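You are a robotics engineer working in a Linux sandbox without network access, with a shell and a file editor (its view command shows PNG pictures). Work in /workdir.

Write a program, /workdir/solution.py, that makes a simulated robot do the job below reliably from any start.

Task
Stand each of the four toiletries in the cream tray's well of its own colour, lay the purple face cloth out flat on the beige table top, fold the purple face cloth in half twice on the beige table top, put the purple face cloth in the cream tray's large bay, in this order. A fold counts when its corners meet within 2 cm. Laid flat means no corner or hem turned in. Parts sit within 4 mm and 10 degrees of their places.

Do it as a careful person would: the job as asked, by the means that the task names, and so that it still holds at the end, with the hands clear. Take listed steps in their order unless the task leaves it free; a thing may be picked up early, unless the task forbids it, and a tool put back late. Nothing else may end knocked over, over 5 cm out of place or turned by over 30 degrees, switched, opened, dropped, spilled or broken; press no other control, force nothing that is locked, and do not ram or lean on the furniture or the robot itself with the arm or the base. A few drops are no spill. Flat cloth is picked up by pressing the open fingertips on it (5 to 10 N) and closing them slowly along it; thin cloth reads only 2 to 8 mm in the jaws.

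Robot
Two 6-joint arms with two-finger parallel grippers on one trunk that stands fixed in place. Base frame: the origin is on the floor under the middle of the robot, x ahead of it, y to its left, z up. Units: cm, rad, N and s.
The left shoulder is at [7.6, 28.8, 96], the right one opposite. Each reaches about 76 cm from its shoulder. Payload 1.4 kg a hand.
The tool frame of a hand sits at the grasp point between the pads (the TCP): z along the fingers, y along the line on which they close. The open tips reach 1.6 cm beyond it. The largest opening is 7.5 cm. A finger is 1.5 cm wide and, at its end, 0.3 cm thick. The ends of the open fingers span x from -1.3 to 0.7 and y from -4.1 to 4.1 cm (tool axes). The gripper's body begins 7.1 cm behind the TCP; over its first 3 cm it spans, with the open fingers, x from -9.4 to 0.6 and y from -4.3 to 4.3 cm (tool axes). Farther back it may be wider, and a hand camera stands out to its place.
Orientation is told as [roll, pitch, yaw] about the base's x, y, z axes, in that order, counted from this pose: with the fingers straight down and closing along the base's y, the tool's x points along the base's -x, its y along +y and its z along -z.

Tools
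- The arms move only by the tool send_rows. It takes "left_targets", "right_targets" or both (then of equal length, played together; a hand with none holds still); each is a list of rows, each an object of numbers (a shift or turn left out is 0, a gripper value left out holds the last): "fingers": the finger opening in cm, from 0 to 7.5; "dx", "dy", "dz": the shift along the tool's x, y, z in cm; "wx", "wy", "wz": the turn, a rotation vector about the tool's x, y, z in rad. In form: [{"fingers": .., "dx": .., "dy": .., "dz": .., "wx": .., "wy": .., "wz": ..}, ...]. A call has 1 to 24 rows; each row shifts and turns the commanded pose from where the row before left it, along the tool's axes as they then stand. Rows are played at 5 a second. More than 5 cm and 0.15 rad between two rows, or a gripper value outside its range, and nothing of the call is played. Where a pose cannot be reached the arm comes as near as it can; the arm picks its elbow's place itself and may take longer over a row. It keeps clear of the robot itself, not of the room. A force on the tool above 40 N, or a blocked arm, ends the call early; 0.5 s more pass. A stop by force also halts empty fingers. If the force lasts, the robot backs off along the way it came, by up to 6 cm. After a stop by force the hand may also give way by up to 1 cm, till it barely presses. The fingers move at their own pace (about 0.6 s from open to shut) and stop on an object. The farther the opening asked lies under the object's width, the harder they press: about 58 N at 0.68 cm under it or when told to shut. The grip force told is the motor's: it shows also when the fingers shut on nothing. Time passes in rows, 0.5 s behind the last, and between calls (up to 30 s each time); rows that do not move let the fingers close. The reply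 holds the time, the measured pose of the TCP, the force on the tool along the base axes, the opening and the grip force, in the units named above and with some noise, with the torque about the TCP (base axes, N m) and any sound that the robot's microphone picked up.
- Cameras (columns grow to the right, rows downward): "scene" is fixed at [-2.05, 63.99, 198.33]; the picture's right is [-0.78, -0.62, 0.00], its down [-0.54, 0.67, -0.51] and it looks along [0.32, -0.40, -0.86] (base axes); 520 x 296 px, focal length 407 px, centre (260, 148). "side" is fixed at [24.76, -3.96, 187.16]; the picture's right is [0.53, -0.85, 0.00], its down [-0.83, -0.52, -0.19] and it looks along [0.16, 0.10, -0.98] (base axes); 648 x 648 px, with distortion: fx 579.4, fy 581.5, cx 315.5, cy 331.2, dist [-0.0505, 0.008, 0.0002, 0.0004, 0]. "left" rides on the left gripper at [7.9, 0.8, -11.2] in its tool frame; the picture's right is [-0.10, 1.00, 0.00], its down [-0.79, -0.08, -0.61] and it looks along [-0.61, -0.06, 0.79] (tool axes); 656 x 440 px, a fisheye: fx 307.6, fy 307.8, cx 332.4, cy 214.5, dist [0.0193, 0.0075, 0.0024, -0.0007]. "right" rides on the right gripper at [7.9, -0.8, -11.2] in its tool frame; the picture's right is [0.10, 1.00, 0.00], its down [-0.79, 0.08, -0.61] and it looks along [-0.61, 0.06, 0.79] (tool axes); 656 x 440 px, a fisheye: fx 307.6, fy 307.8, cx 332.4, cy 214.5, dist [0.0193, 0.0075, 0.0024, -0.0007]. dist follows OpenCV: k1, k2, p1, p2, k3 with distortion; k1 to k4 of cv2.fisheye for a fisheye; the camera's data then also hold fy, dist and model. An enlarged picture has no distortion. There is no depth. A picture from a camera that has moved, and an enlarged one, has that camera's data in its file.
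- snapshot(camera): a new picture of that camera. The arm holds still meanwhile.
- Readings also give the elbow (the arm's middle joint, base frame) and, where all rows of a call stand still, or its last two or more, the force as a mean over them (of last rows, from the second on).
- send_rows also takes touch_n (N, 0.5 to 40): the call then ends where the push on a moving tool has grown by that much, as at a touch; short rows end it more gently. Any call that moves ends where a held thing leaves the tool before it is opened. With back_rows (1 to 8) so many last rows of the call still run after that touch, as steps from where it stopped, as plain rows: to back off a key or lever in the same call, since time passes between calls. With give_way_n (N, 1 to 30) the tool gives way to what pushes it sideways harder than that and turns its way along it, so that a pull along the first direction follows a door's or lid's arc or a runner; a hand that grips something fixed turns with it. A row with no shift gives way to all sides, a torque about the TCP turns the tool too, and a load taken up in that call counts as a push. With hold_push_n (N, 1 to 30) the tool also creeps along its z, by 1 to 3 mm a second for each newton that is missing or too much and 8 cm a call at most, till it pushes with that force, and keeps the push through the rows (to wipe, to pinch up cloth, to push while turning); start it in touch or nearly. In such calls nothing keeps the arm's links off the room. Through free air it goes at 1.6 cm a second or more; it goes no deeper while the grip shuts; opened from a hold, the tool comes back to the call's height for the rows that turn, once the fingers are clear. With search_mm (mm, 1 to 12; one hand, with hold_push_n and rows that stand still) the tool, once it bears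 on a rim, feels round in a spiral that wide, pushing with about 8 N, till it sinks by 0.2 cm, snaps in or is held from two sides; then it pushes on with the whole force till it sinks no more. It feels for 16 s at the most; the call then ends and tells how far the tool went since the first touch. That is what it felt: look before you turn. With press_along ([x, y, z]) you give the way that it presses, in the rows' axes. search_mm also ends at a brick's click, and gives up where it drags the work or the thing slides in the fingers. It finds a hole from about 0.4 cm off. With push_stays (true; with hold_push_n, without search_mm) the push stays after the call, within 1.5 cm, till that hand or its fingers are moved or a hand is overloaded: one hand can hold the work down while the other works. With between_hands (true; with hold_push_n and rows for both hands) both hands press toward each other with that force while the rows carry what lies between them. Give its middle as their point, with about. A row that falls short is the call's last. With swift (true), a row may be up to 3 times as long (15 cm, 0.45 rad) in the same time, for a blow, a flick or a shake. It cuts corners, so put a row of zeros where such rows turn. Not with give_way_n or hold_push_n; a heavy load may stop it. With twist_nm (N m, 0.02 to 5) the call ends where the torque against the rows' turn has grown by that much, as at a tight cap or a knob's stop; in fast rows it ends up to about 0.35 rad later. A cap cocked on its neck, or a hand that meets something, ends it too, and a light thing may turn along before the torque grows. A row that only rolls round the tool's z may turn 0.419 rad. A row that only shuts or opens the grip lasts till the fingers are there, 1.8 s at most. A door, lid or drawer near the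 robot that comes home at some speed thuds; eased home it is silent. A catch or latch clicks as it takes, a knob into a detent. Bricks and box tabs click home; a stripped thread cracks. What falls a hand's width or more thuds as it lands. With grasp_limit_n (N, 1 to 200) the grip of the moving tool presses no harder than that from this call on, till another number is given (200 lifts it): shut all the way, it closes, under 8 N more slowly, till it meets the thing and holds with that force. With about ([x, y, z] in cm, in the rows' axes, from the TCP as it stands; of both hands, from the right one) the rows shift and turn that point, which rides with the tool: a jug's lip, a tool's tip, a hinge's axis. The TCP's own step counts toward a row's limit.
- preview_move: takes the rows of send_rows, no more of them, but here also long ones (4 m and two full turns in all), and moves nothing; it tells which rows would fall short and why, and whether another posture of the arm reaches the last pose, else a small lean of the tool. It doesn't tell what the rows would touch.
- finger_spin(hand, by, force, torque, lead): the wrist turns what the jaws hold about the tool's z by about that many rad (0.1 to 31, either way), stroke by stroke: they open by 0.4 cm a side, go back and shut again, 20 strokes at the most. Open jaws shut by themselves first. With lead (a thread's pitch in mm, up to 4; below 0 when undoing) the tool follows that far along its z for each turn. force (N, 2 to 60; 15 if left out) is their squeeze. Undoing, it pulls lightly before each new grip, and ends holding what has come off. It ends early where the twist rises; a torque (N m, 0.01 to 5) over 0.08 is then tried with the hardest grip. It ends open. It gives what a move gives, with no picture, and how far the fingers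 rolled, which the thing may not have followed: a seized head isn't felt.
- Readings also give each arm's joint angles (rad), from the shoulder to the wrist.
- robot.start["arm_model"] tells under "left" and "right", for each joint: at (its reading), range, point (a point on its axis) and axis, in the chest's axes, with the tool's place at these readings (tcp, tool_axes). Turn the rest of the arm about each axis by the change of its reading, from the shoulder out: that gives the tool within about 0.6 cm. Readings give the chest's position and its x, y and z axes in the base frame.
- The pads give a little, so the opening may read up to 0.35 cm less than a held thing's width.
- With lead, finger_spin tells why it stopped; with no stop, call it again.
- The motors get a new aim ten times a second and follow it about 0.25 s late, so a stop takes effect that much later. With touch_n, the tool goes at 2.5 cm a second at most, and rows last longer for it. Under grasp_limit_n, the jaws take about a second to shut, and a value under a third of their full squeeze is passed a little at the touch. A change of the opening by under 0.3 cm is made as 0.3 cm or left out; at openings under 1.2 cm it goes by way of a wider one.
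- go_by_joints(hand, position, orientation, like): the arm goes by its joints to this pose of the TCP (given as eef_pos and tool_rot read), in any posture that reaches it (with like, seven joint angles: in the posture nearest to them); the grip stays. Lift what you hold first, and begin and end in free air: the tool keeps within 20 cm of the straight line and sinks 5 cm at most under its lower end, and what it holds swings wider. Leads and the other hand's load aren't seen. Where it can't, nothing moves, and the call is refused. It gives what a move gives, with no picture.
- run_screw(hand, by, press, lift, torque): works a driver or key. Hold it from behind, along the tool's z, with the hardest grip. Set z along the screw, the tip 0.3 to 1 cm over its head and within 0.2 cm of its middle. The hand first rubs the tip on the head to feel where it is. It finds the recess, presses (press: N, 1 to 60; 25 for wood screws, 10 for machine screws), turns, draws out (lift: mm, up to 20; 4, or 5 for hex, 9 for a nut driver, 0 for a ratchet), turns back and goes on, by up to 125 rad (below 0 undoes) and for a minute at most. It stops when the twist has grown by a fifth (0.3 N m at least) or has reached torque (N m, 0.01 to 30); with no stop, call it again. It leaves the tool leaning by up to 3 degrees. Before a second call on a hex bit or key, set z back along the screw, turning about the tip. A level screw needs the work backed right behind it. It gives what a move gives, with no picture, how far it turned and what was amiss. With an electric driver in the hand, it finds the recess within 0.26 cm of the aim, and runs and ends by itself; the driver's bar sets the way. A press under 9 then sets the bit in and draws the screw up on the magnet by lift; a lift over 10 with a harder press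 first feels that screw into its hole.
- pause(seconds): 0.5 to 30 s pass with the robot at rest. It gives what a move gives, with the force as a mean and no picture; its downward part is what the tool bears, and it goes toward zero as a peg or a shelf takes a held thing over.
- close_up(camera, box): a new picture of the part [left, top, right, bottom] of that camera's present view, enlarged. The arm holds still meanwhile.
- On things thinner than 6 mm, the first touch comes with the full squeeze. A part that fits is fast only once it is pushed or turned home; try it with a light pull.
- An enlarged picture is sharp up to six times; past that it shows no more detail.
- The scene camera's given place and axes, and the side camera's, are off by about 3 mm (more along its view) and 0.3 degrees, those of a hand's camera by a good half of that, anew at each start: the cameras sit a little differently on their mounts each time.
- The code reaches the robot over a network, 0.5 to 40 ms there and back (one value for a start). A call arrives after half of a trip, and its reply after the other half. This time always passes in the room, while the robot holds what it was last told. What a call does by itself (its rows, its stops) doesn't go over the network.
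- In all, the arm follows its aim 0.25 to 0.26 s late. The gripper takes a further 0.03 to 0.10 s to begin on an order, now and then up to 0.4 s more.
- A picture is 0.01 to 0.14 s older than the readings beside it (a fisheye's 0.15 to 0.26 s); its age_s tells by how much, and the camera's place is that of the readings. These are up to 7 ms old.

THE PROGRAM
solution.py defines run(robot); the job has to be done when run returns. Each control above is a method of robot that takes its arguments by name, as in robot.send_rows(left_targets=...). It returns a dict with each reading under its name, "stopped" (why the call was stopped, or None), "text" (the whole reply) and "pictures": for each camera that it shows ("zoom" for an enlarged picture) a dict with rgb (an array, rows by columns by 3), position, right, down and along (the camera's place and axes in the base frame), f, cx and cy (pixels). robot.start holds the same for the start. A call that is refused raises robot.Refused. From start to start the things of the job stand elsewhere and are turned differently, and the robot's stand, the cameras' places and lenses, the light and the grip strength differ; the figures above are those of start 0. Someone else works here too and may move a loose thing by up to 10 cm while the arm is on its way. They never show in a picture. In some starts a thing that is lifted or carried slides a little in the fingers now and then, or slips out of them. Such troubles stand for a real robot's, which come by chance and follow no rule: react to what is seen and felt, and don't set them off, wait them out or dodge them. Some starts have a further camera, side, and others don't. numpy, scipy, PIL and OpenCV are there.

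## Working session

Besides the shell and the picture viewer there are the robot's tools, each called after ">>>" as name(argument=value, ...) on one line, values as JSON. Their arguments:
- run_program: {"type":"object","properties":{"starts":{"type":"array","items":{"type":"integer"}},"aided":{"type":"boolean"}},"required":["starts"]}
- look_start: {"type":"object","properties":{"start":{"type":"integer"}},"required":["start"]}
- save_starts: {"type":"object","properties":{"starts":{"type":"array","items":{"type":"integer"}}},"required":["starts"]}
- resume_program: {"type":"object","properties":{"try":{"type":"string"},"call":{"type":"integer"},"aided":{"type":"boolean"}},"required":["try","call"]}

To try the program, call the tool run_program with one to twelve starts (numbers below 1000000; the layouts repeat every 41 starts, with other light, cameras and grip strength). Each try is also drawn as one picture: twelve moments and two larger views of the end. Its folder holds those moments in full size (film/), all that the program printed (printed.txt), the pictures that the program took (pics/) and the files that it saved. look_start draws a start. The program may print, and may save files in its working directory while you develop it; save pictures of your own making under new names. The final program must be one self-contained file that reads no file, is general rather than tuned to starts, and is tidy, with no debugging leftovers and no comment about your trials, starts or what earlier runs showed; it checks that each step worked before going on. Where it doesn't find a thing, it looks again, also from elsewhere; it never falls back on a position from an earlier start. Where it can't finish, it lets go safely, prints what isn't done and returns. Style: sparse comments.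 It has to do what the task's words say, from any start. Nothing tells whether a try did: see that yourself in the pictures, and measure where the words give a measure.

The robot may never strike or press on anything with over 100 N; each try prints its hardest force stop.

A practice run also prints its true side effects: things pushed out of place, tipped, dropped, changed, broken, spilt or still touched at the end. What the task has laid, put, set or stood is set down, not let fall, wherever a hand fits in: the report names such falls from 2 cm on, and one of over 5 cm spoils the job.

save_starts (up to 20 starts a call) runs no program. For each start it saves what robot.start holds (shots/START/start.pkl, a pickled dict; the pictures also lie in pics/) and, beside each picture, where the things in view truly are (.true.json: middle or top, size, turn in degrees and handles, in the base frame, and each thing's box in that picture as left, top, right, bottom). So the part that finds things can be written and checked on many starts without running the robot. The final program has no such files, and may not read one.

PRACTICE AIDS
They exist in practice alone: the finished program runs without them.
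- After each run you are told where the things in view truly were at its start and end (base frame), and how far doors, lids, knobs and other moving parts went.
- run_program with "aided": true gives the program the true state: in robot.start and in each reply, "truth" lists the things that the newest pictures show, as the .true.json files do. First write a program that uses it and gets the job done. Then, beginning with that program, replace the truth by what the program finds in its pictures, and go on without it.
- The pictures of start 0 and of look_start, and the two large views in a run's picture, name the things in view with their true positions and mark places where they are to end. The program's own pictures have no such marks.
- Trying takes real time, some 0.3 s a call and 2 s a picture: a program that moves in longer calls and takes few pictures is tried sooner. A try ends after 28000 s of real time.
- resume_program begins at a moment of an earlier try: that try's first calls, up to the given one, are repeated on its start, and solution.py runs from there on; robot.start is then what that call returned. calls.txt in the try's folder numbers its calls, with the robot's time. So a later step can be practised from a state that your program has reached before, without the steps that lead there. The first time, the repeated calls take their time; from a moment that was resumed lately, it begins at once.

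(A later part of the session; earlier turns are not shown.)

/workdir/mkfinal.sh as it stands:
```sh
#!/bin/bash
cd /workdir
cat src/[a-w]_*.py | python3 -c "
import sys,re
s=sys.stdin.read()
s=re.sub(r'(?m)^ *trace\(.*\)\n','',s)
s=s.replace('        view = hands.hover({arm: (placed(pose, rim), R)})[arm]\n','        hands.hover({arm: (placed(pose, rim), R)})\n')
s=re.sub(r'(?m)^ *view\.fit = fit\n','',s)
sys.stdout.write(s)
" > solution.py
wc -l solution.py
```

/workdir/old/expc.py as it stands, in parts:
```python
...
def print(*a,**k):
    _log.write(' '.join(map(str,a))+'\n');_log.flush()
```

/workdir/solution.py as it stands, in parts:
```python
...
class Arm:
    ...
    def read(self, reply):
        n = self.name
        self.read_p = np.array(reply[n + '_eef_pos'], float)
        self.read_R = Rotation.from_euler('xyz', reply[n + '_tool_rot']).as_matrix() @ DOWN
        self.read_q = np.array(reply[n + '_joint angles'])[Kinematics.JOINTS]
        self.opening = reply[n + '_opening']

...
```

View /workdir/view/s.png

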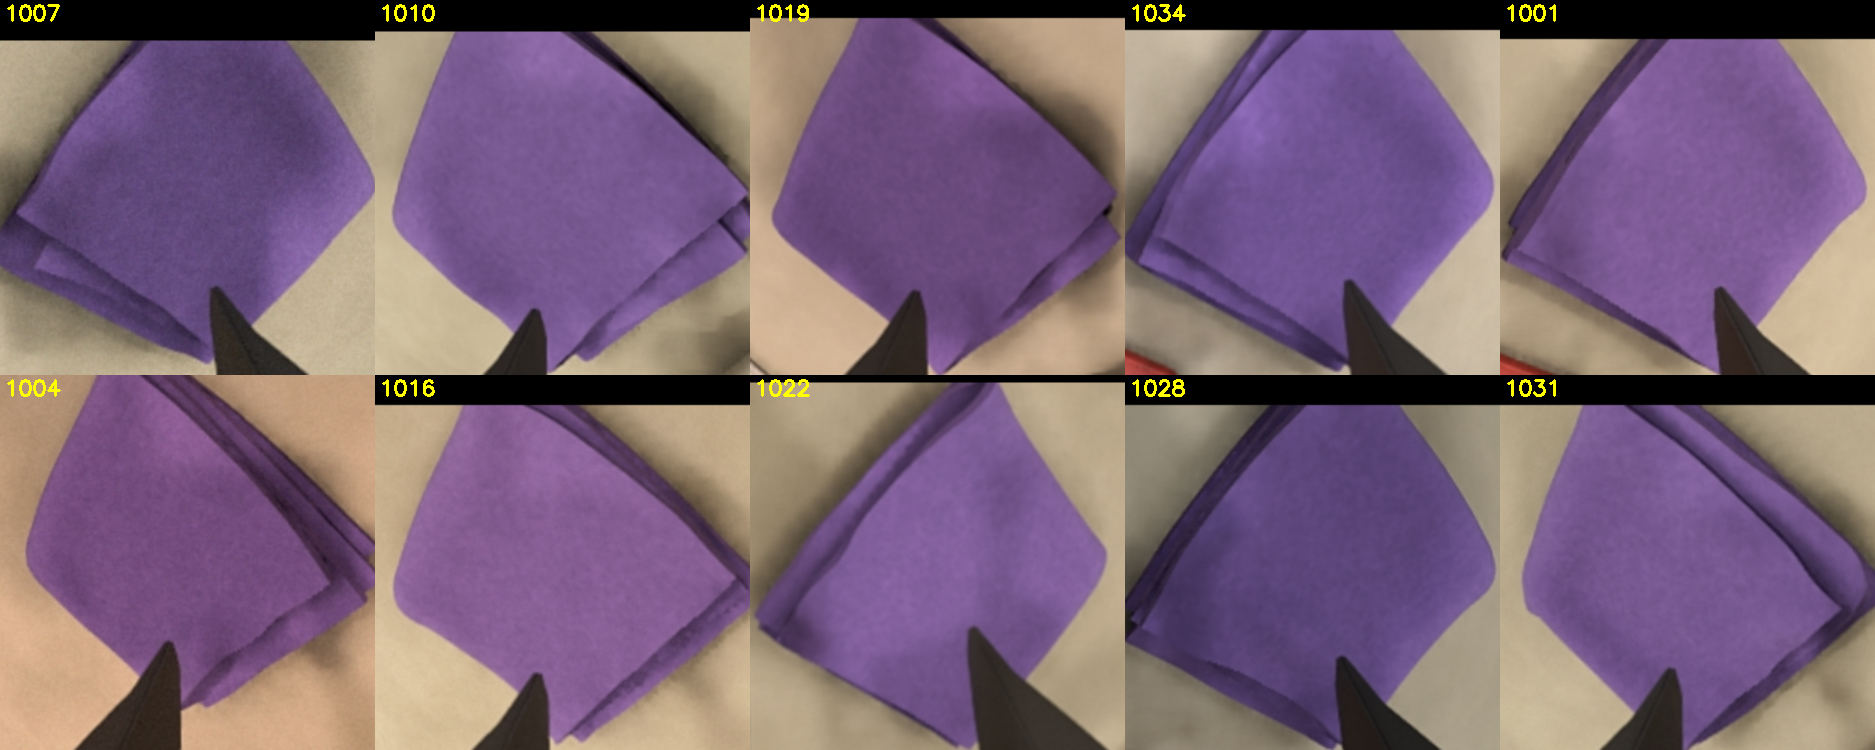

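```bash
cd /workdir; python3 - <<'EOF'
import cv2,glob,numpy as np,os
ims=[]
for s in (1007,1010,1019,1034,1001,1004,1016,1022,1028,1031):
    fs=sorted(glob.glob('runs/080_start%d/pics/*_left.png'%s))
    best=None
    for f in fs[-3:]:
        a=cv2.imread(f); h=cv2.cvtColor(a,cv2.COLOR_BGR2HSV); m=((h[...,0]>118)&(h[...,0]<145)&(h[...,1]>70)).astype(np.uint8)
        n,l,st,c=cv2.connectedComponentsWithStats(m)
        if n>1:
            k=1+st[1:,4].argmax()
            if st[k,4]<26000 and (best is None or st[k,4]>best[0]): best=(st[k,4],a,c[k])
    _,a,c=best; a=cv2.copyMakeBorder(a,150,150,150,150,0); x,y=c.astype(int)+150
    im=cv2.resize(a[y-110:y+110,x-110:x+110],(375,375),interpolation=cv2.INTER_CUBIC); cv2.putText(im,str(s),(4,20),0,.7,(0,255,255),2); ims.append(im)
cv2.imwrite('view/s.png',np.vstack([np.hstack(ims[:5]),np.hstack(ims[5:])]))
EOF
grep -h "intact" runs/07[5-8]_start*/log.txt | head -30; for f in $(grep -l intact runs/07[5-8]_start*/log.txt); do grep -B1 " intact" $f | grep STAGE | sed 's/.*\[\(.*\)\] \[\[.*/\1/' ; done | head -30
```

```text
526.2 intact 287 15.72 17.69 0
386.7 intact 215 14.35 15.38 0
361.6 intact 202 16.4 19.44 0
347.6 intact 201 15.19 17.33 0
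456.6 intact 247 15.02 16.23 0
391.4 intact 216 15.52 17.07 0
466.0 intact 252 15.93 17.91 0
463.0 intact 241 15.39 17.92 0
534.3 intact 300 15.58 17.7 0
406.9 intact 224 14.14 15.97 0
427.3 intact 239 14.51 15.97 0
456.7 intact 252 15.27 16.44 0
```

View /workdir/view/s.png

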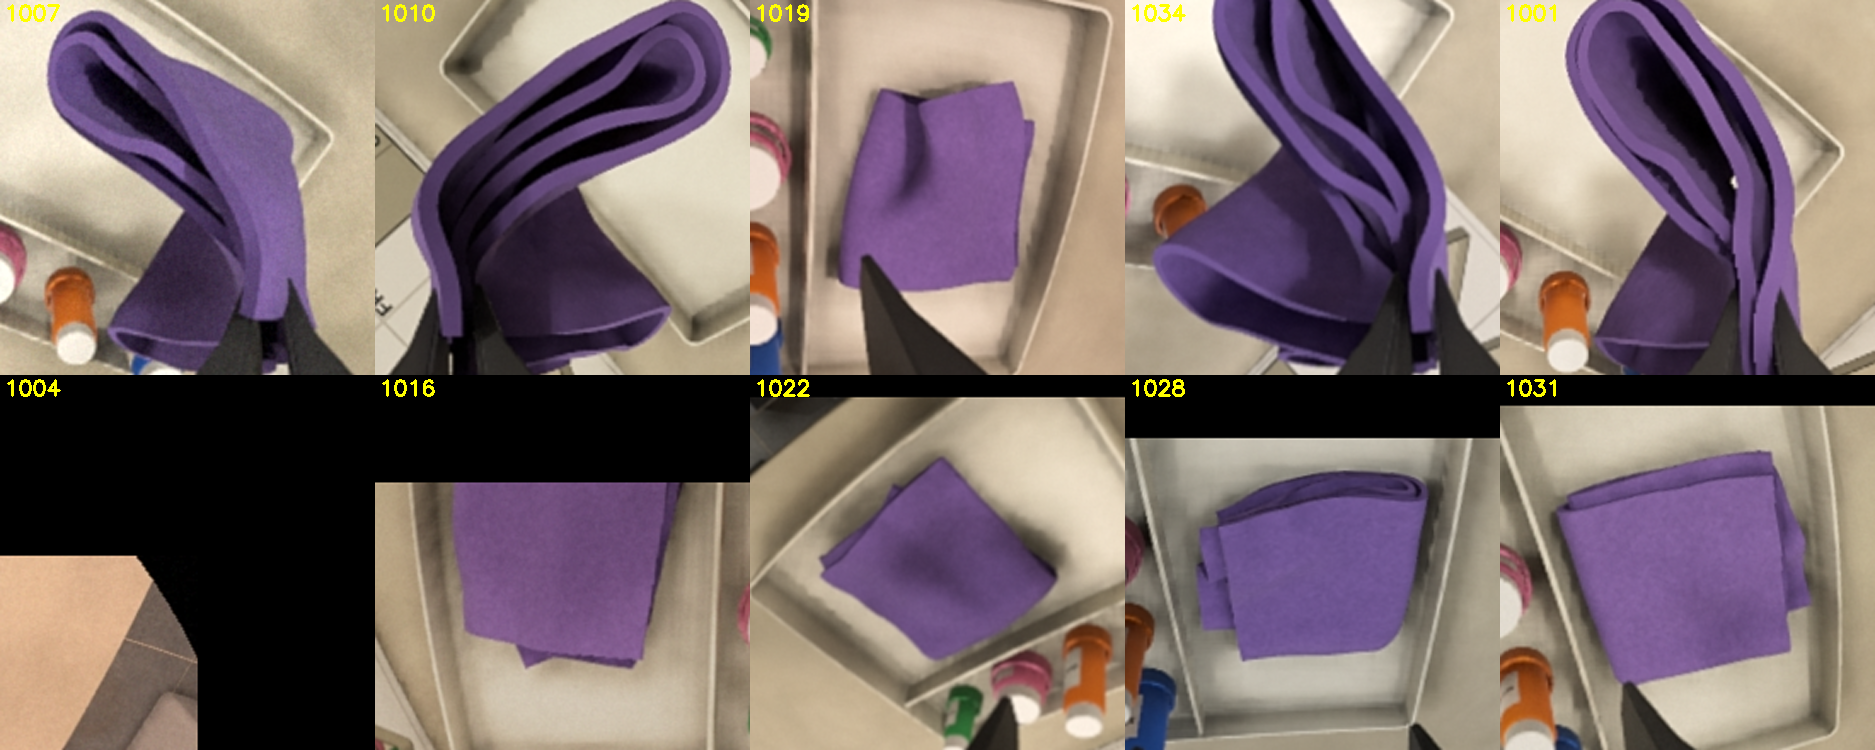

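```bash
cd /workdir && ./mkfinal.sh; python3 dev/undef.py solution.py; cd dev; time OMP_NUM_THREADS=1 timeout 100 python3 fakecloth.py 29 3 | tail -15; cd ..; diff old/final_080.py solution.py; grep -n "TIME_LIMIT" solution.py
```

```text
2636 solution.py
undefined set()
unused ['_', '__init__']
unknown attrs set()
29 [42.5 13.5] 0.5 0.5 draw spread spread F1(0,15 x46 y13.5 s0) F2(l0-1) stow(l0-1 in45 body144 R11 c1.6 l2.3) DONE 186 10s
3 [43.5  8.5] -2.0 slide[ 0. -8.] 0.9 spread spread spread F1(0,4 x46 y8.5 s0) F2(l0-1) stow(l4-1 in44 body45 R19 c1.3 l1.7) DONE slide[0. 8.] 221 8s
492a493,495
>     def near_edge(self):
>         return self.pose('table')[0] - TABLE_SIZE[0] / 2
> 
1209a1213,1216
> # The underside of the fingers' runners, in tool axes. It closes on a neighbour's cap that comes too near.
> RUNNERS = np.array([(x, y, -7.1) for x in (-9.4, -7.5, -5.5) for y in (-2, 0, 2)])
> 
> 
1273c1280
<     def stances(self, arm, colour, goal, leans, feet, spare, stretch=0.0):
---
>     def stances(self, arm, colour, goal, leans, feet, spare, stretch=0.0, headroom=0.0):
1282a1290,1291
>         if headroom:
>             gap[self.world.clearance(p[..., None, :] + RUNNERS @ flipped(R), [colour]).min(-1) < headroom] = -1
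1298c1307
<             cost, p, R = self.stances(arm, colour, at, leans, feet, 2.4)
---
>             cost, p, R = self.stances(arm, colour, at, leans, feet, 2.4, headroom=1.4)
1931c1940
<         """Lays down whatever a failed step has left in the fingers."""
---
>         """Lays down whatever a failed step has left in the fingers, well inside the table's edge."""
1933,1935c1942,1944
<         holding = [arm for arm in arms if arm.opening >= self.EMPTY and arm.tip[2] > 79]
<         ways = {}
<         for arm in holding:
---
>         inside, ways = max(self.world.near_edge() + 17, 35), {}
>         for arm in [arm for arm in arms if arm.opening > 0.08 and arm.tip[2] > 79]:
>             x, y, height = arm.tip
1937,1939c1946,1949
<                 pose = self.reaching(arm, lifted([max(arm.tip[0] - 0.4 * (arm.tip[2] - z), 31), arm.tip[1]], z), facing(arm.pose[1]))
<                 if pose and arm.room(*pose, self.OPEN) > 0.3:
<                     ways[arm] = [pose]
---
>                 stops = np.array([[max(x, inside), y, max(height, z)], [max(x - 0.4 * (height - z), inside), y, z]])
>                 over, down = (self.reaching(arm, stop, facing(arm.pose[1])) for stop in stops)
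>                 if down and arm.room(*down, self.OPEN) > 0.3:
>                     ways[arm] = [over, down] if over and x < inside and arm.room(*over, self.OPEN) > 0.3 else [down]
2074c2084,2085
<             return x > 26 and bot.world.clearance(hem).min() > 1 and all(hands.reaching(arm, tip, yaws[arm]) for arm, tip in tips.items())
---
>             over_table = x > max(26, bot.world.near_edge() + 7.5) and bot.world.clearance(hem).min() > 1
>             return over_table and all(hands.reaching(arm, tip, yaws[arm]) for arm, tip in tips.items())
27:TIME_LIMIT = 1040
2493:        if not good and self.bot.clock > TIME_LIMIT - TIME_TO_START_OVER:
2613:        return bot.clock < TIME_LIMIT
real	0m19.105s
user	0m18.805s
sys	0m0.320s
```

```bash
cd /workdir && cp solution.py old/final_081.py && python3 -c "import ast;ast.parse(open('solution.py').read());print('ok')"
```

```text
ok
```

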